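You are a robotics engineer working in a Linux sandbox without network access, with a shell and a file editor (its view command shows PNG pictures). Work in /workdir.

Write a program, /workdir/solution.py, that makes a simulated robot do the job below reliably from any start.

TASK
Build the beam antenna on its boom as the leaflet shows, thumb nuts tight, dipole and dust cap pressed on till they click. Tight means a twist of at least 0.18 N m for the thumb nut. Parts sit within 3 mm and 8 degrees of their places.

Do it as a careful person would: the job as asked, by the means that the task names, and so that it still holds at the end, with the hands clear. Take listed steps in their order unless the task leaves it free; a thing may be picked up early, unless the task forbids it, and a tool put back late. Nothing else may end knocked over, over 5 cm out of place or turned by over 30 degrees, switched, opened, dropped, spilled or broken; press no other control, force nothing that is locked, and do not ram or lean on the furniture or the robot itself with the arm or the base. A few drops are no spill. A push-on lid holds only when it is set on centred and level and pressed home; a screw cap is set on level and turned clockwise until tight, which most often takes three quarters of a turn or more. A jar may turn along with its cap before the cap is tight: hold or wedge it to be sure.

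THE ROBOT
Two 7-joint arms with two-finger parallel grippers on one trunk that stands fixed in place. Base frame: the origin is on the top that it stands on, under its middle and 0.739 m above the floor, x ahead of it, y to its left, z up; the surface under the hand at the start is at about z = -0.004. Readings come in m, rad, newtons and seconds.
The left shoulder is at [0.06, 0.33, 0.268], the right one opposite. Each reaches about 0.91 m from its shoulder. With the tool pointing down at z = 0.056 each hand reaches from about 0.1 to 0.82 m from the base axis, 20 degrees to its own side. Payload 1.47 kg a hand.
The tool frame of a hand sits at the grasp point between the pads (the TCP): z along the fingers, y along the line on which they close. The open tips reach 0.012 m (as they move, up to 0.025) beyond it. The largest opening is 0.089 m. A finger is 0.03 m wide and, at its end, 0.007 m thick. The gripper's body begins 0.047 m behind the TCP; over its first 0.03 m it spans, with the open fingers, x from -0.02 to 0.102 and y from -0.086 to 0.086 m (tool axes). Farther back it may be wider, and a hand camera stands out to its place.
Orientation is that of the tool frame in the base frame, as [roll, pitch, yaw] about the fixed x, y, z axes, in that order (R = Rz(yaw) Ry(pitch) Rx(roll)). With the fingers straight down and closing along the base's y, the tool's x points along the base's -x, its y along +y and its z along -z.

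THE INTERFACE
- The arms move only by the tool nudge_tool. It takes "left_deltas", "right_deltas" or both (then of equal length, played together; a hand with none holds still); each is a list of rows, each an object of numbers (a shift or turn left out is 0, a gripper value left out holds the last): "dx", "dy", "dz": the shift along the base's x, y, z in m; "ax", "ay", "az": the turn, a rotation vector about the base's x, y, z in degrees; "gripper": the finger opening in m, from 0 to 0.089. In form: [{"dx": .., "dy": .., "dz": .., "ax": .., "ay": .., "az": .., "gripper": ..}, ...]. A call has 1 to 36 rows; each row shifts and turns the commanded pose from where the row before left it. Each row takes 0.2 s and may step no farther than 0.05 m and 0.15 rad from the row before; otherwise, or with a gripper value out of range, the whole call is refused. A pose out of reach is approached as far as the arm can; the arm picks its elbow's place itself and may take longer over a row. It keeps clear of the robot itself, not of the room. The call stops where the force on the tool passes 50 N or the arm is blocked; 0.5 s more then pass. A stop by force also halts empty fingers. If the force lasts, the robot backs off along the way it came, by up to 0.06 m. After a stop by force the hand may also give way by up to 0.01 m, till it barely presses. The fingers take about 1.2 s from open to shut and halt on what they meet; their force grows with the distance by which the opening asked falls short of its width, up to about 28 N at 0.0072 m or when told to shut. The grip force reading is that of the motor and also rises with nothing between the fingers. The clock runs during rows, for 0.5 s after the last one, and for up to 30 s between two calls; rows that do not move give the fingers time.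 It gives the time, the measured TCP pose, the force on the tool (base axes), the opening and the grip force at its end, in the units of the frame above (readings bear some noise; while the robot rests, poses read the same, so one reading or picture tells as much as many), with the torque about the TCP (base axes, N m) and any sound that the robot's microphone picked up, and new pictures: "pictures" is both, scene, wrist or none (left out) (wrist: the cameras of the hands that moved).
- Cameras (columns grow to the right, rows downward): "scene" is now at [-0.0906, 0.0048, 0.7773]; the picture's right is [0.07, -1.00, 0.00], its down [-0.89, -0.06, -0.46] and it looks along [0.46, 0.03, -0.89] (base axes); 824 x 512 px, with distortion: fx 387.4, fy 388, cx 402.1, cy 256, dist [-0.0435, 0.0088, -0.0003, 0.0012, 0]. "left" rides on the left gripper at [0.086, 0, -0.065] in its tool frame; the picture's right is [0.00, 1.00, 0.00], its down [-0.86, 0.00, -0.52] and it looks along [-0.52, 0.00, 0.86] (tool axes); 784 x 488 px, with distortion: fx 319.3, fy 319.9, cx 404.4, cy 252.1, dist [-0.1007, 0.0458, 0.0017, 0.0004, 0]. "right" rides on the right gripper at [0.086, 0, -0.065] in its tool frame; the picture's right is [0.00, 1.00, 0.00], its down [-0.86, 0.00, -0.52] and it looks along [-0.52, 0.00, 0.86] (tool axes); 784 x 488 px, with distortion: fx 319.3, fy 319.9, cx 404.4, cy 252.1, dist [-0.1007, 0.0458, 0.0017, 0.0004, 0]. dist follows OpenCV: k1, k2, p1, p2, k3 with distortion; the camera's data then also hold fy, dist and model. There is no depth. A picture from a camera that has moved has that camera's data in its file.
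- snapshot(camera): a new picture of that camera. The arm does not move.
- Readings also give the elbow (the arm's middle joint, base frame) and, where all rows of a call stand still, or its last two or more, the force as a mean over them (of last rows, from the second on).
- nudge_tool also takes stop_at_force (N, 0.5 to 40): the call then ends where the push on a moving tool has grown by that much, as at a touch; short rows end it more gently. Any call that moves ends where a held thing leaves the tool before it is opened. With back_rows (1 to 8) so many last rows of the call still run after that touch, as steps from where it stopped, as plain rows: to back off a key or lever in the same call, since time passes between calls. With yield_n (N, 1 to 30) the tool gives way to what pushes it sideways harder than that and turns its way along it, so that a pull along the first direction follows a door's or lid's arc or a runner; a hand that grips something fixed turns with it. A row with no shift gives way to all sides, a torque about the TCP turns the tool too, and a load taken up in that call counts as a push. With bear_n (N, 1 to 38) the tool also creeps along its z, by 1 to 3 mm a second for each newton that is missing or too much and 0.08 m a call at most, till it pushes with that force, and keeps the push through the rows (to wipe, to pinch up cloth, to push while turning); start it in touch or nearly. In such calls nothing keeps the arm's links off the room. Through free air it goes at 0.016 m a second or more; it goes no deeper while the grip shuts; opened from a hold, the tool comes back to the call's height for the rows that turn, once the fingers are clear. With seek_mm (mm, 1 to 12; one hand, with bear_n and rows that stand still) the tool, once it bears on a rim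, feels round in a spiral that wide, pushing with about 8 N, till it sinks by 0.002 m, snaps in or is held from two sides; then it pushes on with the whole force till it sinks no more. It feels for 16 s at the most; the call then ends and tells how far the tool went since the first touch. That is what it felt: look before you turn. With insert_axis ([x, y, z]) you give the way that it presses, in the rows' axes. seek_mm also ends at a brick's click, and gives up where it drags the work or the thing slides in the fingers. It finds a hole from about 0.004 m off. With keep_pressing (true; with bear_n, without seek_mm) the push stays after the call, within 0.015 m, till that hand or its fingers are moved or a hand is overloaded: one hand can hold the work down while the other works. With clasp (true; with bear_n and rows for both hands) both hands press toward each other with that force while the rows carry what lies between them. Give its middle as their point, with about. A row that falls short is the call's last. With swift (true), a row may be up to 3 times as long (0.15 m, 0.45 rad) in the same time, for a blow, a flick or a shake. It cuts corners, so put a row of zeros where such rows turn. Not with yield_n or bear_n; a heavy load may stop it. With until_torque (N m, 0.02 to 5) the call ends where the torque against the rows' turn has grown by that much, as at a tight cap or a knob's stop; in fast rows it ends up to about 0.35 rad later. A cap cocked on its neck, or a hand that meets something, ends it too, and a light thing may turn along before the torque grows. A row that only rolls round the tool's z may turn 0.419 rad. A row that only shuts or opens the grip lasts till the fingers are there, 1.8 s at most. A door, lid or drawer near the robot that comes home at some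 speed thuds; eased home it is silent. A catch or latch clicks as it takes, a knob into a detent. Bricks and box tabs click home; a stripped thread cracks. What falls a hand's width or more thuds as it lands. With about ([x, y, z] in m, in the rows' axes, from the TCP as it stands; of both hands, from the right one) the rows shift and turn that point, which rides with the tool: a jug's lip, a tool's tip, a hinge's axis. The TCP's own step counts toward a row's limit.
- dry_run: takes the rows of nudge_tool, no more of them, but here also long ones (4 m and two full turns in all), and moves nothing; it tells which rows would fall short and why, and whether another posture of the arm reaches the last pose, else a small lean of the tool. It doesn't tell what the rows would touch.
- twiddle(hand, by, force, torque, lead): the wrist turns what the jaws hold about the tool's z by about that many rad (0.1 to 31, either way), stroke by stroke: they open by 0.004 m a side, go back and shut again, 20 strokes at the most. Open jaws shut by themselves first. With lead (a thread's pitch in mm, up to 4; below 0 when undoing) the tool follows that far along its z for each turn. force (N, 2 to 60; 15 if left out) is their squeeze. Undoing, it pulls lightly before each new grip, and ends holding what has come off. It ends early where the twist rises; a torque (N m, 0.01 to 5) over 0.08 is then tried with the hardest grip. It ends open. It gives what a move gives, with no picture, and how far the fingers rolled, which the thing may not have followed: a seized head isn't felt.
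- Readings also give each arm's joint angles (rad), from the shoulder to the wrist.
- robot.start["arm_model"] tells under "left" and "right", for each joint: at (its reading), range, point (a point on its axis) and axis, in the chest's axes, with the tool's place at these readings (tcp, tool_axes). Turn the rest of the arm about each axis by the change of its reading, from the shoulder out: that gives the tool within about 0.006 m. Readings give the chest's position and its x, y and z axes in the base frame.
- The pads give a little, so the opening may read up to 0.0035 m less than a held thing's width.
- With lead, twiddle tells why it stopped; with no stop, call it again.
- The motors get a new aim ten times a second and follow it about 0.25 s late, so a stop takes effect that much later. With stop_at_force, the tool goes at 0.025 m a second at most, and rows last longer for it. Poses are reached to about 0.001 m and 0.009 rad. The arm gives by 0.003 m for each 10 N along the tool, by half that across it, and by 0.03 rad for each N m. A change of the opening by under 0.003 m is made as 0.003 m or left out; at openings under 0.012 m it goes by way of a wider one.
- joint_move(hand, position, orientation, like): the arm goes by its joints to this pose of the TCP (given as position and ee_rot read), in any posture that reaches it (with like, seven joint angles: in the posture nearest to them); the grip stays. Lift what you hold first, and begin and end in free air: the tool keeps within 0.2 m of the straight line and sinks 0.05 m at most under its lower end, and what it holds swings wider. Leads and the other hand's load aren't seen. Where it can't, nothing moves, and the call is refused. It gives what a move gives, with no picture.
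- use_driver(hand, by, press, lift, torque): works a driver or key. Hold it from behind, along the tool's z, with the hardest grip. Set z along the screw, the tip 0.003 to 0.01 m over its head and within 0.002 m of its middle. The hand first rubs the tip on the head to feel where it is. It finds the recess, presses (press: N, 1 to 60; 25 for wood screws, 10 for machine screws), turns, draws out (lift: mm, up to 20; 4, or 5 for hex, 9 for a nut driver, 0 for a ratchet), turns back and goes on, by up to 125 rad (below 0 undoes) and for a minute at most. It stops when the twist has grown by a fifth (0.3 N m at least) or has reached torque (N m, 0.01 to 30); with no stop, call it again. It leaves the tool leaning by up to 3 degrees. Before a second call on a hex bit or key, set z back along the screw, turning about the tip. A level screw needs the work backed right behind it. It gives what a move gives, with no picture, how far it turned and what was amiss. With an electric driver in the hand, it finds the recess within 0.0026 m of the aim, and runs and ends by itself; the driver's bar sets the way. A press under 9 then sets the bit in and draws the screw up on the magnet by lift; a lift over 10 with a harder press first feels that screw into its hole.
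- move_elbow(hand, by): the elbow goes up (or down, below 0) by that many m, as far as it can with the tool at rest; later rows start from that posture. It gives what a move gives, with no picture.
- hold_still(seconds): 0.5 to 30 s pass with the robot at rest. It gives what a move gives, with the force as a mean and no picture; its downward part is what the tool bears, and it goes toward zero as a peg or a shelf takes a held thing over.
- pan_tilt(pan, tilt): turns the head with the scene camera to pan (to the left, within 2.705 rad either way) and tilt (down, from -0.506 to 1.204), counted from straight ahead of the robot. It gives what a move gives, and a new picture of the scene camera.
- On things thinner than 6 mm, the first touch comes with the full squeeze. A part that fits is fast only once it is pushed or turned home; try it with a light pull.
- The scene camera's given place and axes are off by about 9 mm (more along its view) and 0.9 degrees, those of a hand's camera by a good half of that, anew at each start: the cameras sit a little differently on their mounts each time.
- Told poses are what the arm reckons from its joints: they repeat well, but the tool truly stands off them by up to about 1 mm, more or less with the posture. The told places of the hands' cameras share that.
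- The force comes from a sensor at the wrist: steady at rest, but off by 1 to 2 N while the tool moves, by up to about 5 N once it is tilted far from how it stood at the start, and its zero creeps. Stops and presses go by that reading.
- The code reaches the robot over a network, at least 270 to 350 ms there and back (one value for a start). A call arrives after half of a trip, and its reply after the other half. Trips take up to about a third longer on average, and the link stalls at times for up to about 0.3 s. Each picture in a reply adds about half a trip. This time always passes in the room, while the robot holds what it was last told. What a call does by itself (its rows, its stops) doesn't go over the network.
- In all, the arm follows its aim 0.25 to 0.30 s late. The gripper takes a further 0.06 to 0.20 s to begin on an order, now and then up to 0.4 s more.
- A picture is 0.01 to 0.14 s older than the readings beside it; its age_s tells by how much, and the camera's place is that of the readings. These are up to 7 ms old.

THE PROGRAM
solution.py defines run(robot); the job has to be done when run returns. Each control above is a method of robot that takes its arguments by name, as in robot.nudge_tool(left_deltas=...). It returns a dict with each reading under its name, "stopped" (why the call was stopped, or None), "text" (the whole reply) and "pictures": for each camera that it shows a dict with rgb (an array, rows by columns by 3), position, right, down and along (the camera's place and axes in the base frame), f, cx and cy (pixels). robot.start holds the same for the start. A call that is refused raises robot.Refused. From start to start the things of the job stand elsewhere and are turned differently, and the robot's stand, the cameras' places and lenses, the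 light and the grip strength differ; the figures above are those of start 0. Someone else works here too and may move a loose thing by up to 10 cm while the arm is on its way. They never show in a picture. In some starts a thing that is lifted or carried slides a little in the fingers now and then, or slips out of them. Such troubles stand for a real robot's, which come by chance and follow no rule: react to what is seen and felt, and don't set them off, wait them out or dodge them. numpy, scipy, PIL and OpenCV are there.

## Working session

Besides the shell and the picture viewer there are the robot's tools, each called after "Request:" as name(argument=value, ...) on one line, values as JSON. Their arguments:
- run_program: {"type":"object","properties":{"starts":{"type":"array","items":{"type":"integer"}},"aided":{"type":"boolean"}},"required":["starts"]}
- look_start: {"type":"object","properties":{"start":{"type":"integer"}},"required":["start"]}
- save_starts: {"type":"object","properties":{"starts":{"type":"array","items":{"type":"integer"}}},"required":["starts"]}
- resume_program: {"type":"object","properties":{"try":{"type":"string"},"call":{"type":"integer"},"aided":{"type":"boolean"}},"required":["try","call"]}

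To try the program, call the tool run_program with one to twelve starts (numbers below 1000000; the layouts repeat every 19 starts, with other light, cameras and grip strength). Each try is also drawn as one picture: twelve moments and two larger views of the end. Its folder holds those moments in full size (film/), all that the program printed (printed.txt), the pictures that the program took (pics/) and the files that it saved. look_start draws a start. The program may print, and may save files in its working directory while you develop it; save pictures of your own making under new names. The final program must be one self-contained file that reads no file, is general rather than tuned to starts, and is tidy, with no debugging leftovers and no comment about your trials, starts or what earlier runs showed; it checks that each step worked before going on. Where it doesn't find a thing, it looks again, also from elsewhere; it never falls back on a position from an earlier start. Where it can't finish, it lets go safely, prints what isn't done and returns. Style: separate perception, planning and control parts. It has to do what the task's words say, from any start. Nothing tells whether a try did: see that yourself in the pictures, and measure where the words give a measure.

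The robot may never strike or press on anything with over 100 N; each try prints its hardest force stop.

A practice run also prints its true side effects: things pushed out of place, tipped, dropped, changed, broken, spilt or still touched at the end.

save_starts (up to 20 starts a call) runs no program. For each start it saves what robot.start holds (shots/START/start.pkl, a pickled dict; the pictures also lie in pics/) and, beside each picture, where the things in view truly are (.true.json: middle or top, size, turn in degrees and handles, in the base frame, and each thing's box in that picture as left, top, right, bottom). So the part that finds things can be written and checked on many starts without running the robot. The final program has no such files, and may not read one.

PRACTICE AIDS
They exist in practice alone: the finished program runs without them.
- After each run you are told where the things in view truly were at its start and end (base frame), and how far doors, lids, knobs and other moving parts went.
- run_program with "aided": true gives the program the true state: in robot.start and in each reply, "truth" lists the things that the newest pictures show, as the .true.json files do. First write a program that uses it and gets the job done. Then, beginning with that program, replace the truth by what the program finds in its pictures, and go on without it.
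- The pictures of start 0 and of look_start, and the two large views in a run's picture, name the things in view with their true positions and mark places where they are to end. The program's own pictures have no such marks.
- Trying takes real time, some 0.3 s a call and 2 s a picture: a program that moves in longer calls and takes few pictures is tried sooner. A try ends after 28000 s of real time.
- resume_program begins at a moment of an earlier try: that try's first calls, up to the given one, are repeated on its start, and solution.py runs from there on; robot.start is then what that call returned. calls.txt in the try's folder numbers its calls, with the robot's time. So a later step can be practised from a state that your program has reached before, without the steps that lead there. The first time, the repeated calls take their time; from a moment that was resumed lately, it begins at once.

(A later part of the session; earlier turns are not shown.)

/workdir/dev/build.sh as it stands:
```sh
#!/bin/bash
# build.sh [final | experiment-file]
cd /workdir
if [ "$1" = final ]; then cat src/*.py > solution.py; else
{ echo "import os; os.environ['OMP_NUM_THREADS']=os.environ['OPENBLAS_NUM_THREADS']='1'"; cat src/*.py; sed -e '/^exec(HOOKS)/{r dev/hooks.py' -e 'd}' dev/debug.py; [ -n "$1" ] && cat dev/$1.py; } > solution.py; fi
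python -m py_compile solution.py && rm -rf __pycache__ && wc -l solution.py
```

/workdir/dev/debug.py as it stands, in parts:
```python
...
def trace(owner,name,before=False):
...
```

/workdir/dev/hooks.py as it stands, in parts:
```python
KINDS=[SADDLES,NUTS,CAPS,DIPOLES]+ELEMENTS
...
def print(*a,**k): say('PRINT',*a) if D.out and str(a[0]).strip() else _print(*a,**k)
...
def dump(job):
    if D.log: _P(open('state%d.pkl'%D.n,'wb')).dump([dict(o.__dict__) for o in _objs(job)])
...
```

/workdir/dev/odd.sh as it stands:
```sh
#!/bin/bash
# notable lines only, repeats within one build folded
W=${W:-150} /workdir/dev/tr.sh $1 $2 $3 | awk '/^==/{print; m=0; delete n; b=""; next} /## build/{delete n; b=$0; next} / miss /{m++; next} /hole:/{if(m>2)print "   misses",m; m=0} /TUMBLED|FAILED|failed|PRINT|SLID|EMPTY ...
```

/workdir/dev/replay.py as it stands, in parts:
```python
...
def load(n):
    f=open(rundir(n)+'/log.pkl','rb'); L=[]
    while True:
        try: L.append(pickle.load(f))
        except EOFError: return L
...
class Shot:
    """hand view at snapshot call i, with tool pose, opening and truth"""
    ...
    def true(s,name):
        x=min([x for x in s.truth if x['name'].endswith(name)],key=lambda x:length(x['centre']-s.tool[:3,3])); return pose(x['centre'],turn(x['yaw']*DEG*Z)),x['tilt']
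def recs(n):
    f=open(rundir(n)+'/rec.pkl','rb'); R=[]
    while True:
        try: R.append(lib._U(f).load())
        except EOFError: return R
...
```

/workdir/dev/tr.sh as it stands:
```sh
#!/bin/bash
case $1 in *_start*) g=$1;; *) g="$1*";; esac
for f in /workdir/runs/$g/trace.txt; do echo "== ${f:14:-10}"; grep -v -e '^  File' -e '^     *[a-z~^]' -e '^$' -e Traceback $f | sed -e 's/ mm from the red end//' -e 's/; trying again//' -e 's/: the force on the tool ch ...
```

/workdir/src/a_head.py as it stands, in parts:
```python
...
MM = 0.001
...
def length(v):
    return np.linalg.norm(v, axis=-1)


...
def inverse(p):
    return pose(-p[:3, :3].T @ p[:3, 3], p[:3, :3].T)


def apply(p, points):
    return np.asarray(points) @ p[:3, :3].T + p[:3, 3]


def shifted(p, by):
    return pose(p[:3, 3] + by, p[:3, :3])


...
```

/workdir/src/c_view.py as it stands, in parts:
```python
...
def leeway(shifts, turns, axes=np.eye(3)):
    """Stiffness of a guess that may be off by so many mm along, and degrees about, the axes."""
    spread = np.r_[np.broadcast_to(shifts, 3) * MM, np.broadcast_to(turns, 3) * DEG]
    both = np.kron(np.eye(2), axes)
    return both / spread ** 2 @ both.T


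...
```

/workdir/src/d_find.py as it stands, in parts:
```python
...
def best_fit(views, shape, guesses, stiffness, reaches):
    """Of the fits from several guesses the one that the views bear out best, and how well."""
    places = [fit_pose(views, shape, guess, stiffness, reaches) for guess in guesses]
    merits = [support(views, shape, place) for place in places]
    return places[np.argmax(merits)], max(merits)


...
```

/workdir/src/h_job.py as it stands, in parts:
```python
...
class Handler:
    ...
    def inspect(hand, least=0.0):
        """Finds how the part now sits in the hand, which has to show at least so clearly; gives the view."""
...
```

Request:
run_program(starts=[88,74,71], aided=true)

```text
start 88: the program ran to its end; ended at 808 s after 520 calls; force stops 0; side effects: none; picture: runs/030_start88/film.png
truly, at the start (base frame, m): element saddle middle [0.257, -0.188, 0.008], turned -48.0 degrees; red element middle [0.291, 0.397, 0.019], turned -58.0 degrees; element saddle middle [0.64, -0.147, 0.008], turned 30.0 degrees; gold element middle [0.251, 0.462, 0.019], turned -58.0 degrees; element saddle middle [0.24, -0.048, 0.008], turned -7.0 degrees; green element middle [0.311, 0.365, 0.019], turned -58.0 degrees; element saddle middle [0.358, -0.487, 0.008], turned -32.0 degrees; blue element middle [0.271, 0.429, 0.019], turned -58.0 degrees; thumb nut middle [0.306, -0.348, 0.004], turned -175.0 degrees; thumb nut middle [0.238, -0.131, 0.004], turned 62.0 degrees; thumb nut middle [0.493, -0.068, 0.004], turned -101.0 degrees; thumb nut middle [0.454, -0.408, 0.004], turned 38.0 degrees; loop dipole middle [0.335, 0.325, 0.028], turned -58.0 degrees; dust cap middle [0.475, -0.451, 0.005], turned 16.0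 degrees; antenna boom middle [0.377, 0.031, 0.045], turned -85.0 degrees; antenna leaflet middle [0.626, 0.142, 0.13], turned -85.0 degrees
truly, at the end (base frame, m): element saddle middle [0.375, 0.038, 0.071], turned -85.0 degrees; red element middle [0.291, 0.397, 0.019], turned -58.0 degrees; element saddle middle [0.64, -0.147, 0.008], turned 30.0 degrees; gold element middle [0.251, 0.462, 0.019], turned -58.0 degrees; element saddle middle [0.361, 0.192, 0.071], turned -85.0 degrees; green element middle [0.311, 0.365, 0.019], turned -58.0 degrees; element saddle middle [0.358, -0.487, 0.008], turned -32.0 degrees; blue element middle [0.271, 0.429, 0.019], turned -58.0 degrees; thumb nut middle [0.383, -0.048, 0.098], turned 117.0 degrees; thumb nut middle [0.361, 0.192, 0.098], turned -20.0 degrees; thumb nut middle [0.375, 0.037, 0.098], turned -109.0 degrees; thumb nut middle [0.39, -0.132, 0.098], turned 94.0 degrees; loop dipole middle [0.335, 0.325, 0.028], turned -58.0 degrees; dust cap middle [0.475, -0.451, 0.005], turned 16.0 degrees; plan key middle [0.258, 0.554, 0.028], turned -85.0 degrees; steward radio middle [0.223, -0.716, 0.076], turned -82.0 degrees

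start 74: the program ran to its end; ended at 913 s after 589 calls; force stops 0; side effects: none; picture: runs/030_start74/film.png
truly, at the start (base frame, m): element saddle middle [0.516, -0.377, 0.005], turned -16.0 degrees; red element middle [0.326, 0.377, 0.016], turned -89.0 degrees; element saddle middle [0.171, -0.088, 0.005], turned 44.0 degrees; gold element middle [0.325, 0.453, 0.016], turned -89.0 degrees; element saddle middle [0.254, -0.022, 0.005], turned 2.0 degrees; green element middle [0.327, 0.339, 0.016], turned -89.0 degrees; element saddle middle [0.143, -0.215, 0.005], turned 83.0 degrees; blue element middle [0.325, 0.415, 0.016], turned -89.0 degrees; thumb nut middle [0.465, -0.255, 0.001], turned -155.0 degrees; thumb nut middle [0.241, -0.344, 0.009], turned -159.0 degrees; thumb nut middle [0.29, -0.221, 0.009], turned -134.0 degrees; thumb nut middle [0.173, -0.38, 0.001], turned -60.0 degrees; loop dipole middle [0.216, 0.283, 0.01], turned -176.0 degrees; dust cap middle [0.339, -0.344, 0.01], turned 154.0 degrees; antenna leaflet middle [0.593, -0.017, 0.127], turned -102.0 degrees; antenna boom middle [0.37, 0.01, 0.042], turned -102.0 degrees
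truly, at the end (base frame, m): element saddle middle [0.516, -0.377, 0.005], turned -16.0 degrees; red element middle [0.326, 0.377, 0.016], turned -89.0 degrees; element saddle middle [0.195, 0.06, 0.005], turned 123.0 degrees; gold element middle [0.325, 0.453, 0.016], turned -89.0 degrees; element saddle middle [0.254, -0.022, 0.005], turned 2.0 degrees; green element middle [0.327, 0.339, 0.016], turned -89.0 degrees; element saddle middle [0.405, 0.168, 0.068], turned -102.0 degrees; blue element middle [0.325, 0.415, 0.016], turned -89.0 degrees; thumb nut middle [0.465, -0.255, 0.001], turned -155.0 degrees; thumb nut middle [0.371, 0.017, 0.095], turned -171.0 degrees; thumb nut middle [0.352, -0.066, 0.095], turned -154.0 degrees; thumb nut middle [0.405, 0.168, 0.095], turned -111.0 degrees; loop dipole middle [0.216, 0.283, 0.01], turned -176.0 degrees; dust cap middle [0.343, -0.341, 0.01], turned 154.0 degrees; steward radio middle [0.214, -0.703, 0.073], turned -100.0 degrees; steward radio middle [0.106, -0.68, 0.073], turned -104.0 degrees

start 71: the program ran to its end; ended at 966 s after 609 calls; force stops 0; side effects: none; picture: runs/030_start71/film.png
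truly, at the start (base frame, m): element saddle middle [0.48, -0.299, 0.001], turned -65.0 degrees; red element middle [0.267, 0.26, 0.013], turned -88.0 degrees; element saddle middle [0.192, -0.233, 0.001], turned 102.0 degrees; gold element middle [0.264, 0.336, 0.013], turned -88.0 degrees; element saddle middle [0.162, -0.408, 0.001], turned 115.0 degrees; green element middle [0.269, 0.222, 0.013], turned -88.0 degrees; element saddle middle [0.5, -0.512, 0.005], turned -99.0 degrees; blue element middle [0.266, 0.298, 0.013], turned -88.0 degrees; thumb nut middle [0.575, -0.365, -0.002], turned -178.0 degrees; thumb nut middle [0.474, -0.243, -0.002], turned -38.0 degrees; thumb nut middle [0.174, -0.338, -0.002], turned 54.0 degrees; loop dipole middle [0.271, 0.176, 0.021], turned -88.0 degrees; dust cap middle [0.393, -0.524, 0.006], turned 79.0 degrees; antenna leaflet middle [0.63, -0.102, 0.123], turned -90.0 degrees; antenna boom middle [0.376, -0.106, 0.039], turned -90.0 degrees; parts board middle [0.399, -0.438, -0.005], turned -90.0 degrees
truly, at the end (base frame, m): element saddle middle [0.377, -0.1, 0.064], turned 90.0 degrees; red element middle [0.267, 0.26, 0.013], turned -88.0 degrees; element saddle middle [0.376, 0.056, 0.064], turned 90.0 degrees; gold element middle [0.264, 0.336, 0.013], turned -88.0 degrees; element saddle middle [0.162, -0.408, 0.001], turned 115.0 degrees; green element middle [0.269, 0.222, 0.013], turned -88.0 degrees; element saddle middle [0.5, -0.512, 0.005], turned -99.0 degrees; blue element middle [0.266, 0.298, 0.013], turned -88.0 degrees; thumb nut middle [0.378, -0.269, 0.092], turned -155.0 degrees; thumb nut middle [0.377, -0.099, 0.092], turned -51.0 degrees; thumb nut middle [0.378, -0.184, 0.092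], turned -66.0 degrees; thumb nut middle [0.377, 0.056, 0.092], turned 6.0 degrees; loop dipole middle [0.271, 0.176, 0.021], turned -88.0 degrees; dust cap middle [0.393, -0.524, 0.006], turned 79.0 degrees; orange link plug middle [0.301, 0.546, 0.014], turned -90.0 degrees; black link plug middle [0.301, 0.606, 0.014], turned -90.0 degrees
```

```bash
cd /workdir && W=110 dev/tr.sh 030 57 | grep -v -e identify -e 'inspect \[' | awk '/ miss /{m++; next} {if(m)printf "   (%d misses) ",m; m=0; print}' | sed 's/seen.*F/F/; s/ slant.*//; s/ err .*//'
```

```text
== 030_start71
 62 107 take right grip(w24 lean30 c3.3)
 86 147 ERR [-2.5 1.1 -1.5]
   (9 misses) 168 270 hole: part [ 0.1 2.3 20.1] F [ 2.8 -0.3 1.4]
179 286 on_seat 0.2
187 300 take right grip(w24 lean0 c0.5)
206 332 ERR [ 1.5 -1.3 2.5]
   (6 misses) 279 441 hole: part [-0.8 -1.9 20.3] F [0.6 0.1 0.2]
287 452 on_seat 0.1
296 467 take right grip(w26 lean30 c3.3)
323 514 ERR [-0.4 2.5 -0.1]
   (9 misses) 417 660 hole: part [ 2.5 -0.4 6.2] F [-1.6 -5.3 4.7]
422 666 on_seat 6.4
430 680 take right grip(w26 lean0 c0.5)
451 714 ERR [-2. -0.5 -1.7]
459 726 hole: part [0.4 1.8 8.7] F [ 2.8 -2.5 3.9]
462 729 on_seat 6.3
470 743 take right grip(w26 lean30 c3.3)
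483 766 inspect SLID [ 3.5 -3.3 0. ] sup 0.38 open 25.7
488 775 inspect SLID [-3.6 3.6 -0. ] sup 0.67 open 25.7
490 779 ERR [ 1.7 1.1 -1.9]
   (3 misses) 528 837 hole: part [-0.9 -1.1 7.9] F [-5.8 2.2 8.2]
534 844 on_seat 6.5
544 864 take right grip(w26 lean0 c0.5)
567 902 ERR [ 0. -2.3 -0.4]
   (3 misses) 603 957 hole: part [-1.3 0.9 6. ] F [-1. 2.9 4.5]
607 962 on_seat 5.6
609 966 END cpu 32
== 030_start74
 63 102 take right grip(w30 lean30 c3.3)
 84 136 ERR [-0.7 -2.2 2.1]
   (5 misses) 140 218 hole: part [-2.2 0.9 20.4] F [0.3 2.6 1.2]
149 231 on_seat -0.3
157 243 take right grip(w24 lean0 c0.5)
176 274 ERR [ 2.2 1.8 -0.2]
   (20 misses) 358 540 TROUBLE the saddle 186 does not find its mate
364 550 ## put_down right
367 559 > {'stop_at_force': 3} z28.0 F [0.1, -0.6, 0.1] stopped in row 13 (right hand) TOUCH
378 581 take right grip(w26 lean30 c3.5)
400 618 ERR [ 2.6 1. -0. ]
   (3 misses) 439 676 hole: part [-1.3 -1.4 7.4] F [-0.9 1.8 3.7]
442 680 on_seat 5.8
450 693 take right grip(w26 lean30 c3.3)
470 728 ERR [ 0.5 -1.9 1.3]
484 748 hole: part [-1.7 0.6 6.7] F [0. 1.2 7.1]
489 754 on_seat 5.9
498 768 take right grip(w26 lean0 c0.5)
517 800 ERR [-1.4 0.7 1.3]
   (3 misses) 564 870 hole: part [ 0.9 -0.6 4.8] F [-3.2 -2.4 7.7]
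569 876 on_seat 6.0
579 894 take right grip(w26 lean0 c0.5)
584 905 > {'stop_at_force': 4} z25.9 F [0.2, 0.0, 0.4] stopped in row 11 (right hand) TOUCH
585 906 TROUBLE the hand met something beside the thumb nut
589 913 END cpu 34
== 030_start88
 62 103 take right grip(w24 lean0 c0.5)
 80 133 ERR [ 1.9 1.6 -1.8]
   (6 misses) 129 204 hole: part [ 1.5 -1.9 19.4] F [-0. -0. -0.1]
137 215 on_seat 0.4
145 229 take right grip(w24 lean0 c0.5)
164 260 ERR [-0.3 2.5 2.1]
   (11 misses) 292 449 hole: part [ 1.7 -0.3 20.1] F [ 0. -0.1 0.1]
299 459 on_seat -0.1
307 474 take right grip(w26 lean0 c0.5)
326 506 ERR [-2.3 0.6 -0.5]
   (4 misses) 378 584 hole: part [ 2.2 -0.1 6.7] F [-2.6 -4. 6.4]
383 590 on_seat 7.3
391 602 take right grip(w26 lean0 c0.5)
413 638 ERR [-1.1 -1. -0.6]
428 660 hole: part [-1. -0.1 6.3] F [ 1.9 -0.4 4.3]
433 665 on_seat 5.9
441 683 take right grip(w26 lean0 c0.5)
463 721 ERR [-0. -2.2 -0.6]
474 737 hole: part [-0.8 -0.2 6.6] F [0.9 1.7 3.5]
477 740 on_seat 5.8
485 753 take right grip(w26 lean15 c2.9)
506 787 ERR [-1.6 -1.3 -1.3]
514 798 hole: part [0.5 0.1 7.3] F [-1.9 -1.3 5.1]
518 803 on_seat 6.2
520 808 END cpu 31
```

```bash
cd /workdir && for s in 83 102 121 86 105 78 82 85 89 91; do N=1 W=120 dev/odd.sh 028_start$s | grep -v -e "antenna is built" -e "END cpu"; done; dev/build.sh
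```

```text
== 028_start83
700 1779 ## build dust cap 106
722 1821 inspect SLID [-4.7 4.8 0. ] sup 0.72 open 20.9 err [-0.7 -0.8 -5.4] yaw -126.0 tilt 1
722 1821 ## put_down right
== 028_start102
634 1558 ## build dipole 106
667 1614 > {'stop_at_force': 6} z107.4 F [-0.6, 0.8, 1.6] stopped in row 3 (left hand) TOUCH
699 1659 ## build dust cap 106
722 1703 inspect SLID [-0.9 -1.3 0. ] sup 0.62 open 20.4 err [1.5 2. 0.7] yaw -128.0 tilt 0
722 1703 ## put_down right
791 1818 ## press_home left dust cap 106 mm fr
== 028_start121
265 435 ## build gold element 186
284 467 inspect SLID [ 0.4 -2.1 0.3] sup 0.81 open 12.1 err [ 0. -0.2 0.9] yaw -116.0 tilt 0
386 632 ## build thumb nut 31
403 674 > {'stop_at_force': 4} z18.7 F [-0.4, 0.4, -0.3] stopped in row 11 (right hand) TOUCH
407 679 PRINT the hand met something beside the thumb nut
440 750 inspect SLID [ 0.5 1.1 -4.2] sup 0.63 open 25.5 err [-1.3 -1.5 -0.4] yaw -22.0 tilt 0
   misses 12
549 1078 ## build thumb nut 186
572 1116 PRINT the thumb nut has been moved
816 1958 ## build dust cap 106
839 2001 ## put_down right
== 028_start86
288 471 ## build gold element 186
308 507 ## put_down left
333 554 inspect SLID [ 0.2 -1.6 0.2] sup 0.86 open 12.1 err [ 0.4 -0.2 0.4] yaw 6.0 tilt 1
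395 651 ## build blue element 356
414 686 inspect SLID [3.1 2.7 0.1] sup 0.53 open 12.1 err [ 0.2 0.1 -4.1] yaw -63.0 tilt 1
414 686 ## put_down left
499 838 ## build thumb nut 31
523 898 > {'stop_at_force': 4} z27.4 F [-0.1, 0.0, 0.8] stopped in row 11 (left hand) TOUCH
527 904 PRINT the hand met something beside the thumb nut
564 988 ## put_down left
846 2037 ## build dust cap 106
887 2107 > {'stop_at_force': 6} z133.9 F [-1.1, 0.2, -0.3] stopped in row 3 (right hand) TOUCH
== 028_start105
 56 92 ## build saddle 31
 76 130 inspect SLID [-4. 5.2 0. ] sup 0.42 open 30.0 err [-4.4 -1. -5.2] yaw -161.0 tilt 0
 76 130 ## put_down right
263 447 ## build red element 31
292 505 inspect SLID [ 2.5 -3.4 0.1] sup 0.87 open 12.0 err [1.9 0.5 1.9] yaw -63.0 tilt 1
313 536 ## build gold element 186
334 575 ## put_down left
384 665 ## build green element 271
409 709 inspect SLID [-0.1 -1.4 0.2] sup 0.85 open 12.0 err [-0.3 -0.2 1.3] yaw -84.0 tilt 0
426 735 ## build blue element 356
445 770 inspect SLID [1. 4.9 2.4] sup 0.67 open 12.0 err [-2.6 -1.8 -4.2] yaw -63.0 tilt 1
445 770 ## put_down left
527 924 ## build thumb nut 31
558 991 ## put_down left
846 2086 ## build dust cap 106
902 2178 ## press_home right dust cap 106 mm fr
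== 028_start78
 59 96 ## build saddle 31
 78 127 ## put_down right
503 971 ## build thumb nut 186
532 1032 inspect SLID [-9.9 -2.8 0. ] sup 0.48 open 26.0 err [-6. 3.6 6.6] yaw -123.0 tilt 0
   misses 4
573 1250 ## build thumb nut 271
592 1282 inspect SLID [-3.9 3.1 -0. ] sup 0.75 open 26.0 err [ 0.1 -0.3 -0.7] yaw -162.0 tilt 16
745 1815 ## build dust cap 106
== 028_start82
152 270 ## build saddle 271
176 315 inspect SLID [-1. 2.3 0. ] sup 0.83 open 24.0 err [-0.6 -0.3 -0.3] yaw 91.0 tilt 1
191 338 ## build saddle 356
212 373 EMPTY saddle [324.2 250.5 -0.2 | 0.0 -0.0 -178.9]
253 443 ## build red element 31
273 478 inspect SLID [ 3. -3.2 0. ] sup 0.87 open 12.2 err [2.1 1.7 3.4] yaw -53.0 tilt 0
420 720 ## build thumb nut 31
444 761 inspect SLID [ 0.7 3.1 -0. ] sup 0.79 open 25.3 err [ 0.3 -0.8 1. ] yaw 35.0 tilt 0
537 1213 ## build thumb nut 271
557 1250 > {'stop_at_force': 8} z75.3 F [-0.3, 0.4, -0.1] stopped in row 10 (right hand): the held thing left the tool
563 1257 PRINT the thumb nut slipped out of the fingers
672 1754 ## build dipole 106
699 1801 inspect SLID [ 0.1 2. -0. ] sup 0.56 open 30.1 err [0.1 0.1 0.9] yaw -88.0 tilt 0
728 1845 ## build dust cap 106
== 028_start85
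344 572 ## build blue element 356
363 606 inspect SLID [ 0.4 -1.8 0.3] sup 0.91 open 12.0 err [ 0.3 -0.3 0.7] yaw -64.0 tilt 1
615 1633 ## build dipole 106
623 1648 identify dipole [198.5 103.8 13.4 | -147.3 90.0 47.3] 0.74 err [ 0.5 -0.2 0.4] yaw 14.0 tilt 90
638 1678 ## pass_on left
696 1775 ## build dust cap 106
734 1838 > {'stop_at_force': 6} z133.5 F [-0.9, 0.1, 1.3] stopped in row 3 (right hand) TOUCH
== 028_start89
183 305 ## build saddle 356
209 347 EMPTY saddle [330.1 220.0 2.2 | 0.0 -0.0 -177.3]
250 418 ## build red element 31
270 456 inspect SLID [ 1.2 -2.7 0.3] sup 0.87 open 12.0 err [ 0.2 -0.1 1.1] yaw -98.0 tilt 0
656 1700 ## build dipole 106
692 1763 > {'stop_at_force': 6} z108.0 F [-0.4, 0.6, 0.2] stopped in row 3 (left hand) TOUCH
719 1803 ## build dust cap 106
776 1900 ## press_home left dust cap 106 mm fr
== 028_start91
226 357 ## build red element 31
245 391 ## put_down left
293 469 ## build gold element 186
314 506 inspect SLID [ 1.6 -2.5 0. ] sup 0.82 open 11.9 err [1.8 0.6 0.3] yaw -64.0 tilt 0
314 506 ## put_down left
401 649 ## build blue element 356
422 687 ## put_down left
   misses 4
790 1879 ## build dust cap 106
2507 solution.py
```

```bash
cd /workdir && sed -n '110,190p' src/d_find.py; sed -n '/^def edge_votes/,$p' src/c_view.py; cat dev/seehand.py
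```

```text
        across = np.eye(3) - np.outer(sight, sight)
        normal, push = normal + across, push + across @ point
    return np.linalg.solve(normal, push)


def identify(views, kind, spot, bench):
    """The pose of the part near a spot, whichever way it lies, and how well the views bear it out."""
    def evidence(place):
        adrift = abs(bench.height_over(apply(place, kind.shape.corners)).min())
        edges = (edge_votes(views, kind.shape, place) - np.interp(adrift / MM, (1.5, 3.5), (0.4, 0.5))).sum()
        return edges + sum(plug_votes(view, place) for view in views if kind is DIPOLES)

    place = max((fit_resting(views, kind, spot, rest) for rest in kind.rests), key=evidence)
    if kind in ELEMENTS and place[2, 2] < 0:
        place = place @ pose(axes=turn(np.pi * Y))
    return place, support(views, kind.shape, place)


def plug_votes(view, place):
    """How clearly brass shows where a dipole in this pose has its plug; below zero where it should but does not."""
    points = np.mgrid[-5:6:2.5, -9:10:3, -18:-11:3].reshape(3, -1).T * MM
    in_sight = DIPOLE.crossings(apply(inverse(place), view.eye), points).argmin(1) == DIPOLE.materials.index("brass")
    pixels = view.project(apply(place, points))
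    white = view.sample(view.project(apply(place, [[15 * MM * Y, -15 * MM * Y]])))[0].max(0)
    _, green, blue = ((view.sample(pixels[None])[0] + 5) / (white + 5)).T
    votes = np.clip((green / blue - 1.08) / 0.12, 0, 1) * (green > 0.45) - 0.15
    return np.clip(votes[in_sight & view.shows(pixels)].sum(), -10, 20)


def fit_resting(views, kind, spot, rest):
    """The best pose of a part near a spot, if it lies in about this way."""
    upright = abs(rest[2, 2]) > 0.999
    if kind.long or (upright and not kind.spins):
        angles = [0]
    else:
        angles = range(0, 180 if upright else 360, 30 if kind.spins else 45)
    slides = range(-36, 37, 9) if kind in ELEMENTS else (0,)
    tried = []
    for angle, slide, rise in itertools.product(angles, slides, (0, 4, -4) if len(angles) * len(slides) < 7 else (0,)):
        guess = spot @ pose(np.array([0, slide, rise]) * MM, turn(angle * DEG * Z) @ rest)
        tried.append(fit_pose(views, kind.shape, guess, leeway(6, (1, 1, 15), guess[:3, :3].T), (12, 9, 6, 4)))
    tried.sort(key=lambda place: -support(views, kind.shape, place))
    place, _ = best_fit(views, kind.shape, tried[:3], leeway(4, 8), (7, 5, 4, 3, 3, 2, 2))
    jogs = [shifted(place, 2.5 * MM * d) for d in (0 * Z, Z, -Z, X, -X, Y, -Y)]
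    place, _ = best_fit(views, kind.shape, jogs, leeway(3, 5), (4, 3, 3, 2, 2))
    return refine(views, kind.shape, place)


def refine(views, shape, place):
    """A last fit of a lying part, which is taken to lie flat unless the views clearly say otherwise."""
    free, merit = best_fit(views, shape, [place], leeway(2, 4), (4, 3, 2, 2))
    flat = levelled(free)
    slight = (length(step_between(free, flat)[3:]) < 10 * DEG
              or length(apply(free, shape.corners) - apply(flat, shape.corners)).max() < 3 * MM)
    flat, flat_merit = best_fit(views, shape, [flat], leeway(2, (0.02, 0.02, 4), flat[:3, :3].T), (3, 2, 2))
    return flat if flat_merit > merit - (0.15 if slight else 0) else free


def best_fit(views, shape, guesses, stiffness, reaches):
    """Of the fits from several guesses the one that the views bear out best, and how well."""
    places = [fit_pose(views, shape, guess, stiffness, reaches) for guess in guesses]
    merits = [support(views, shape, place) for place in places]
    return places[np.argmax(merits)], max(merits)


def find_in_hand(view, shape, tool, held):
    """A part's pose between the jaws, and how well the view bears it out; a slide has to show clearly."""
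    axes = held[:3, :3].T
    place, merit = best_fit([view], shape, [tool @ held], leeway(0.1, 0.1, axes), (3, 2, 2))
    sight = unit(place[:3, 3] - view.eye)
    guesses = [tool @ shifted(held, np.array([x, 0, z]) * MM) for x in (-8, -4, 0, 4, 8) for z in (-3, 0, 3)]
    for swing, gain in ((0.2, 0.05), (5, 0.2)):
        slid, slid_merit = best_fit([view], shape, guesses, leeway((3, 0.1, 3), (0.1, swing, 0.1), axes), (6, 5, 4, 3, 2, 2))
        moved = slid[:3, 3] - apply(tool, held[:3, 3])
        change = length([length(np.cross(moved, sight)) / MM, moved @ sight / (3.5 * MM),
                         angle_between(slid[:3, 2], place[:3, 2]) / (4 * DEG)])
        if slid_merit > max(merit + gain, 0.28) and change > 1:
            place, merit = slid, slid_merit
        if merit > 0.5:
            break
    return inverse(tool) @ place, merit
def edge_votes(views, shape, place):
    found = [Edges(view, shape, place, 3) for view in views]
    return np.concatenate([e.strength * np.exp(-(e.miss / 1.5) ** 2) for e in found])


def support(views, shape, place):
    """The share of a shape's outline that the views bear out."""
    votes = edge_votes(views, shape, place)
    return votes.sum() / (len(votes) + 3)


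def scan(view, shape, middle, spans, step, turn_span, turn_step):
    """Tries a grid of level shifts and turns around a pose; gives the best pose and its merit up to 1."""
    shifts = np.array(list(itertools.product(*[np.arange(-s, s + step / 2, step) for s in spans], [0])))
    best, best_merit = middle, -np.inf
    for angle in np.arange(-turn_span, turn_span + turn_step / 2, turn_step):
        place = pose(middle[:3, 3], turn(angle * Z) @ middle[:3, :3])
        index, out = shape.outline(place, view.eye)
        some = slice(None, None, max(1, len(index) // 60))
        points, out = apply(place, shape.points[index[some]]), 0.8 * step * out[some] @ place[:3, :3].T
        inner, outer = view.project(points - out + shifts[:, None]), view.project(points + out + shifts[:, None])
        contrast = ((view.sample(inner) - view.sample(outer)) * shape.tint[index[some]]).sum(2)
        merits = (np.tanh(contrast / 20) * view.shows(inner)).mean(1)
        if merits.max() > best_merit:
            best, best_merit = shifted(place, shifts[merits.argmax()]), merits.max()
    return best, best_merit


def calibrate(views, tools, opening, boom):
    """Finds a hand camera's true mount, and the boom, from views of the boom and of the hand's own fingers."""
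    fingers = Shape(finger_pieces(opening))
    mount = np.eye(4)
    boom = level = levelled(boom)
    stiffness = np.zeros((12, 12))
    stiffness[:6, :6], stiffness[6:, 6:] = leeway((4, 4, 10), 0.5), leeway(30, (0.02, 0.02, 5))
    rounds = [(reach, False) for reach in (30, 20, 12, 8, 4)] + [(reach, True) for reach in (14, 14, 10, 7, 5, 3, 3, 2, 2)]
    for reach, with_boom in rounds:
        normal = stiffness.copy()
        push = -stiffness @ np.r_[step_between(np.eye(4), mount), step_between(level, boom)]
        for view, tool in zip(views, tools):
            view.pose = view.told @ mount
            view.blocked[:] = 0
            edges = Edges(view, fingers, tool, min(reach, 3) if with_boom else reach)
            terms = [(edges, np.c_[-edges.by_step(view.pose), np.zeros((len(edges.miss), 6))], 0.3)]
            if with_boom:
                view.blocked = view.silhouette(fingers.pieces, tool, 6)
                edges = Edges(view, BOOM, boom, reach)
                terms.append((edges, np.c_[-edges.by_step(view.pose), edges.by_step(boom)], 1.0))
            for edges, slope, share in terms:
                weighted = slope.T * edges.weights(reach) * share
                normal += weighted @ slope
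                push += weighted @ edges.miss
        step = np.linalg.solve(normal, push)
        mount, boom = stepped(mount, step[:6]), stepped(boom, step[6:])
    for view in views:
        view.pose = view.told @ mount
    return mount, boom
from replay import *
def seehand(n,c):
    L=load(n)
    while L[c][0]!='snapshot': c-=1
    s=Shot(n,c,L); im=np.ascontiguousarray(list(withrgb(n,L,c)['pictures'].values())[0]['rgb']); R=[r for r in recs(n) if r[1]=='inspect' and r[0]==c]
    im=(255*(im/255.)**0.6).astype(np.uint8); k=2; cx,cy=s.view.project(apply(s.tool,0.02*Z)).astype(int); o=np.array([cx-80,cy-70])
    im=cv2.resize(im[o[1]:o[1]+140,o[0]:o[0]+160],None,fx=k,fy=k,interpolation=cv2.INTER_CUBIC)
    for r in R:
        for held,col in ((r[3],(0,255,0)),(r[4],(255,0,255))):
            for p in Edges(s.view,r[2].shape,s.tool@held,3).pixels: cv2.circle(im,tuple(np.round((p-o+.5)*k-.5).astype(int).tolist()),1,col,-1)
    return cv2.putText(im,f'{n[4:]}:{c}',(3,14),0,.45,(255,255,0))
if __name__=='__main__':
    import sys
    save(grid([seehand(*(lambda a,b:(a,int(b)))(*x.split(':'))) for x in sys.argv[1:]],4))
```

```bash
cd /workdir && python - <<'E'
import re,glob,numpy as np
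n=0;big=[]
for f in sorted(glob.glob('runs/02[78]*/trace.txt')+glob.glob('runs/030*/trace.txt')):
    g=''
    for l in open(f):
        if ' take ' in l: g=re.search(r'grip\((.*?) c',l).group(1)
        m=re.match(r'\s*(\d+)\s+\d+ inspect( SLID)? \[(.*?)\] sup (\S+) open \S+ err \[(.*?)\]',l)
        if not m: continue
        e=np.array(m.group(5).split(),float); n+=1
        if np.linalg.norm(e[:2])>1.8 or abs(e[2])>2.5: big.append((f[5:-10],m.group(1),g,m.group(3),m.group(4),e))
print(n,len(big))
for b in big: print(*b)
E
```

```text
765 32
027_start57 79 w30 lean135  6.8 -6.2 -0.1 0.80 [-0.5 -0.4  9.1]
027_start57 83 w30 lean135 -0.1 -0.1 -0.  0.72 [ 0.5 -3.   9.4]
027_start57 501 w12 lean0  2.3 -3.4 -0.  0.90 [1.8 1.1 2. ]
027_start57 506 w12 lean0 -0.  0. -0. 0.84 [2.3 0.3 2.2]
027_start57 738 w26 lean30 -2.8  3.7 -0.  0.54 [-3.5 -2.4 -1.9]
027_start58 438 w26 lean30 -3.6  3.8 -0.  0.55 [-4.1  0.5 -1.8]
027_start58 797 w21 lean0  2.1 -2.8  0.  0.57 [-0.3  2.5  2.1]
027_start61 82 w30 lean30  2.4 -1.9 -0.  0.61 [-0.4  3.2  0.8]
027_start61 839 w4 lean100 0. 0. 0. 0.22 [ 1.2  0.1 -2.8]
027_start61 843 w4 lean100 0. 0. 0. 0.40 [-1.3  1.7 -1.2]
027_start71 337 w12 lean15  2.3 -3.5  0.  0.90 [4.2 0.6 2.5]
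027_start71 442 w12 lean15  3.  -3.7 -0.2 0.85 [ 5.  -0.1  2.4]
027_start73 80 w30 lean0  3.4 -4.  -0.  0.59 [0.2 3.1 3.8]
027_start75 232 w24 lean60 -3.5  3.8  0.  0.66 [-2.1 -0.4 -4.2]
027_start75 429 w12 lean0 0. 0. 0. 0.78 [ 1.9 -0.8  2.9]
028_start102 76 w24 lean15 -0.1 -0.1  0.  0.28 [ 2.5 -0.  -0.6]
028_start102 159 w24 lean0 -0.2 -0.2 -0.  0.55 [-0.1 -2.2  0.8]
028_start102 602 w26 lean0 -0.1 -0.1 -0.  0.78 [ 1.8 -0.4  0.3]
028_start102 722 w21 lean60 -0.9 -1.3  0.  0.62 [1.5 2.  0.7]
028_start105 76 w30 lean0 -4.   5.2  0.  0.42 [-4.4 -1.  -5.2]
028_start105 292 w12 lean0  2.5 -3.4  0.1 0.87 [1.9 0.5 1.9]
028_start105 445 w12 lean45 1.  4.9 2.4 0.67 [-2.6 -1.8 -4.2]
028_start121 440 w26 lean30  0.5  1.1 -4.2 0.63 [-1.3 -1.5 -0.4]
028_start121 448 w26 lean30 -3.4  3.1  0.  0.61 [-5.1 -1.4 -1.6]
028_start78 532 w26 lean30 -9.9 -2.8  0.  0.48 [-6.   3.6  6.6]
028_start82 273 w12 lean0  3.  -3.2  0.  0.87 [2.1 1.7 3.4]
028_start82 278 w12 lean0 -0.  0. -0. 0.83 [3.1 0.5 3.4]
028_start83 722 w21 lean60 -4.7  4.8  0.  0.72 [-0.7 -0.8 -5.4]
028_start86 414 w12 lean45 3.1 2.7 0.1 0.53 [ 0.2  0.1 -4.1]
028_start87 1144 w26 lean0 2.3 1.5 0.  0.78 [-0.5 -2.   2. ]
028_start91 314 w12 lean30  1.6 -2.5  0.  0.82 [1.8 0.6 0.3]
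030_start71 483 w26 lean30  3.5 -3.3  0.  0.38 [ 1.1 -4.5  1.7]
```

```bash
cd /workdir/dev && cat > t_slide.py <<'E'
from replay import *
import sys
out=[]
for d in sorted(glob.glob('/workdir/runs/02[278]*')+glob.glob('/workdir/runs/030*')):
    n=os.path.basename(d); L=load(n); prev=None
    for r in recs(n):
        if r[1]!='inspect': continue
        c,_,kind,b,a=r
        try: s=Shot(n,c,L); T,tilt=s.true(kind.name)
        except Exception as e: prev=None; continue
        tp=apply(inverse(s.tool),T[:3,3])
        if length(tp-b[:3,3])>0.02: prev=None; continue
        first=prev is None or not np.allclose(prev,b)
        if first: b0=b
        out.append(dict(n=n,c=c,kind=KINDS.index(kind),b0=b0,b=b,a=a,tp=tp,tilt=tilt,tool=s.tool,first=first)); prev=a
pickle.dump(out,open('slides.pkl','wb')); print(len(out))
E
time python t_slide.py; cat > t_slide2.py <<'E'
from replay import *
S=pickle.load(open('slides.pkl','rb'))
for k in range(8):
    E=np.array([s['tp']-s['b0'][:3,3] for s in S if s['kind']==k])/MM; print(KINDS[k].name,len(E),np.median(E,0).round(1),np.percentile(abs(E-np.median(E,0)),90,axis=0).round(1))
for s in S:
    e=(s['tp']-s['b0'][:3,3])/MM
    if length(e[[0,2]])>2.2: print(s['n'][1:].replace('_start',':'),s['c'],KINDS[s['kind']].name[:6],'1st'*s['first'],'true',e[[0,2]].round(1),'g',(-s['tool'][2,[0,2]]).round(1),'tilt',s['tilt'],'found',((s['a']-s['b0'])[[0,2],3]/MM).round(1))
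E
python t_slide2.py
```

```text
1030
saddle 303 [-0.   0.1 -0.3] [0.8 0.8 1.1]
thumb nut 261 [-0.1 -0.   0.1] [0.8 0.7 1. ]
dust cap 56 [-0.1 -0.   0.1] [0.7 0.8 0.8]
dipole 74 [ 0.2 -0.   0.3] [1.  0.8 1.7]
red element 73 [ 0.1 -0.  -0.9] [0.8 0.5 1. ]
gold element 79 [ 0.1  0.1 -0.6] [0.9 0.6 1.1]
green element 69 [ 0.   0.  -0.5] [0.9 0.7 1.1]
blue element 115 [-0.  -0.  -0.5] [0.9 0.7 0.9]
22:40 863 dipole  true [0.3 6.4] g [-0.  1.] tilt 0 found [0.5 5.2]
22:43 87 saddle  true [-2.7 -0. ] g [0. 1.] tilt 0 found [-0.1 -0.1]
22:44 85 saddle  true [0. 4.] g [-0.  1.] tilt 0 found [-0.6  3.9]
22:44 354 gold e  true [0.2 2.6] g [-0.  1.] tilt 0 found [0.5 1.3]
22:44 531 thumb   true [0.7 3.4] g [0. 1.] tilt 0 found [0.9 2.7]
22:45 358 saddle  true [0.3 4.5] g [-0.  1.] tilt 1 found [-0.8  6.1]
22:45 911 dipole  true [0.3 6.4] g [0. 1.] tilt 1 found [0.1 5.3]
22:50 169 saddle  true [-0.9  4.4] g [0. 1.] tilt 0 found [-0.8  4.3]
22:50 209 saddle  true [0.8 5.2] g [0. 1.] tilt 0 found [0.8 4.8]
22:51 128 saddle  true [-0.3  2.2] g [0. 1.] tilt 0 found [-0.5  2.6]
22:51 169 saddle  true [1.1 2.1] g [0.5 0.9] tilt 1 found [2.2 1.3]
22:53 81 saddle  true [ 0.7 -2.5] g [0.5 0.9] tilt 1 found [-0.1 -0.1]
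22:53 139 saddle  true [0.1 3.7] g [0. 1.] tilt 0 found [-1.   5.2]
27:61 839 dipole 1st true [ 1.2 -2.8] g [0. 1.] tilt 80 found [0. 0.]
27:61 843 dipole  true [ 1.3 -2.1] g [0.  0.5] tilt 30 found [0. 0.]
27:62 333 green  1st true [-0.3 -2.3] g [-0.  1.] tilt 0 found [ 0.8 -2. ]
27:71 473 blue e  true [-1.1  2.2] g [0. 1.] tilt 0 found [0.5 0.1]
27:74 340 gold e 1st true [ 1.3 -2. ] g [0. 1.] tilt 0 found [ 0.4 -1.9]
27:74 382 green  1st true [ 1.1 -1.9] g [0. 1.] tilt 0 found [ 0.7 -2.8]
28:102 76 saddle 1st true [-2.6 -0. ] g [0.3 1. ] tilt 0 found [-0.1 -0.1]
28:78 592 thumb  1st true [-4.   2.4] g [0.3 0.9] tilt 16 found [-3.9  3.1]
28:78 597 thumb   true [-2.9  1.8] g [0.5 0.9] tilt 1 found [-3.9  3.1]
28:82 444 thumb  1st true [0.3 4.1] g [-0.  1.] tilt 0 found [0.7 3.1]
28:82 449 thumb   true [0.1 4.5] g [0. 1.] tilt 0 found [0.7 3.1]
28:82 699 dipole  true [0.  2.9] g [0. 1.] tilt 0 found [0.1 2. ]
28:86 483 blue e  true [-0.3  2.4] g [-0.  1.] tilt 0 found [-0.1  1.6]
28:87 125 saddle  true [1.  2.7] g [0.3 1. ] tilt 2 found [2.1 1.4]
28:87 1144 thumb   true [0.5 3.7] g [-0.  1.] tilt 0 found [2.5 1.7]
28:87 1227 thumb   true [2.4 6. ] g [-0.  1.] tilt 1 found [3.6 4.3]
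28:89 275 red el  true [ 1.4 -1.9] g [0. 1.] tilt 1 found [ 1.1 -2.8]
real	0m43.254s
user	0m28.442s
sys	0m2.634s
```

```bash
cd /workdir/dev && sed -n '/^class Edges/,/^def edge_votes/p' ../src/c_view.py; cat > t_slide3.py <<'E'
from replay import *
import sys
S=pickle.load(open('slides.pkl','rb')); part=int(sys.argv[1]); out=[]; last=None
for i,s in enumerate(S):
    if i%2!=part: continue
    kind=KINDS[s['kind']]; held=s['b0']
    if kind.long and abs(held[1,2])>.5: continue
    if s['n']!=last: L=load(s['n']); last=s['n']
    sh=Shot(s['n'],s['c'],L); v,tool,shape=sh.view,sh.tool,kind.shape; p0=tool@held; axes=held[:3,:3].T; R={}
    R['0']=best_fit([v],shape,[p0],leeway(0.1,0.1),(3,2,2))
    for lat in (0.03,0.1):
        R['g%g'%lat]=best_fit([v],shape,[shifted(p0,-d*MM*Z) for d in (-2,0,2,4,6)],leeway((lat,lat,3),0.2,p0[:3,:3].T),(6,5,4,3,2,2))
    G=[tool@shifted(held,np.array([x,0,z])*MM) for x in (-8,-4,0,4,8) for z in (-3,0,3)]
    for sw in (0.2,5): R['f%g'%sw]=best_fit([v],shape,G,leeway((3,0.1,3),(0.1,sw,0.1),axes),(6,5,4,3,2,2))
    out.append((i,{k:(inverse(tool)@p,m) for k,(p,m) in R.items()},apply(inverse(tool),v.eye)))
pickle.dump(out,open('slides%d.pkl'%part,'wb'))
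E
export OMP_NUM_THREADS=1 OPENBLAS_NUM_THREADS=1; time (python t_slide3.py 0 & python t_slide3.py 1; wait)
```

```text
class Edges:
    """A shape's outline in one view, and how far from it the picture has matching edges."""

    def __init__(self, view, shape, place, reach):
        index, out = shape.outline(place, view.eye)
        points = apply(place, shape.points[index])
        pixels = view.project(points)
        keep = view.shows(pixels)
        index, out, self.points, self.pixels = index[keep], out[keep], points[keep], pixels[keep]
        slopes = np.stack([view.project(self.points + 1e-4 * d) - self.pixels for d in (X, Y, Z)], 2) / 1e-4
        along = np.einsum("nij,nj->ni", slopes, shape.along[index] @ place[:3, :3].T)
        away = np.einsum("nij,nj->ni", slopes, out @ place[:3, :3].T)
        self.normal = unit(along[:, ::-1] * [1, -1])
        self.normal *= np.sign((self.normal * away).sum(1))[:, None]
        self.slope = np.einsum("ni,nij->nj", self.normal, slopes)
        self.miss, self.strength = np.zeros((2, len(index)))
        if len(index):
            self._search(view, shape.tint[index], reach)

    def _search(self, view, tint, reach):
        offsets = np.arange(-2 * reach - 2, 2 * reach + 3) / 2
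        colours = view.sample(self.pixels[:, None] + offsets[:, None] * self.normal[:, None])
        profile = np.einsum("nsc,nc->ns", colours, tint)
        fall, offsets = profile[:, :-2] - profile[:, 2:], offsets[1:-1]
        peaks = (fall[:, 1:-1] >= fall[:, :-2]) & (fall[:, 1:-1] > fall[:, 2:])
        merit = peaks * np.sqrt(np.maximum(fall[:, 1:-1], 0)) / (1 + (offsets[1:-1] / reach) ** 2)
        best, rows = merit.argmax(1) + 1, np.arange(len(fall))
        before, top, after = fall[rows, best - 1], fall[rows, best], fall[rows, best + 1]
        self.miss = offsets[best] + np.clip(0.25 * (after - before) / np.maximum(2 * top - before - after, 1e-6), -0.25, 0.25)
        self.strength = np.clip((merit.max(1) ** 2 - 2.0) / 6.0, 0, 1)

    def weights(self, reach):
        return self.strength / (1 + (self.miss / (0.35 * reach)) ** 2) / (0.5 * reach) ** 2

    def by_step(self, frame):
        """How the outline moves for a small step of all its points in the axes of frame."""
        axes = frame[:3, :3]
        return np.c_[self.slope @ axes, np.cross(self.points - frame[:3, 3], self.slope) @ axes]


def leeway(shifts, turns, axes=np.eye(3)):
    """Stiffness of a guess that may be off by so many mm along, and degrees about, the axes."""
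    spread = np.r_[np.broadcast_to(shifts, 3) * MM, np.broadcast_to(turns, 3) * DEG]
    both = np.kron(np.eye(2), axes)
    return both / spread ** 2 @ both.T


def fit_pose(views, shape, guess, stiffness, reaches=(8, 8, 5, 5, 3, 3, 2, 2)):
    """Moves a shape from the guess onto its edges in the views, searching so many pixels in each round."""
    place = guess
    for reach in reaches:
        normal, push = stiffness.copy(), -stiffness @ step_between(guess, place)
        for view in views:
            edges = Edges(view, shape, place, reach)
            slope = edges.by_step(place)
            weighted = slope.T * edges.weights(reach)
            normal += weighted @ slope
            push += weighted @ edges.miss
        place = stepped(place, np.linalg.solve(normal, push))
    return place


def edge_votes(views, shape, place):
real	2m37.886s
user	4m41.365s
sys	0m1.923s
```

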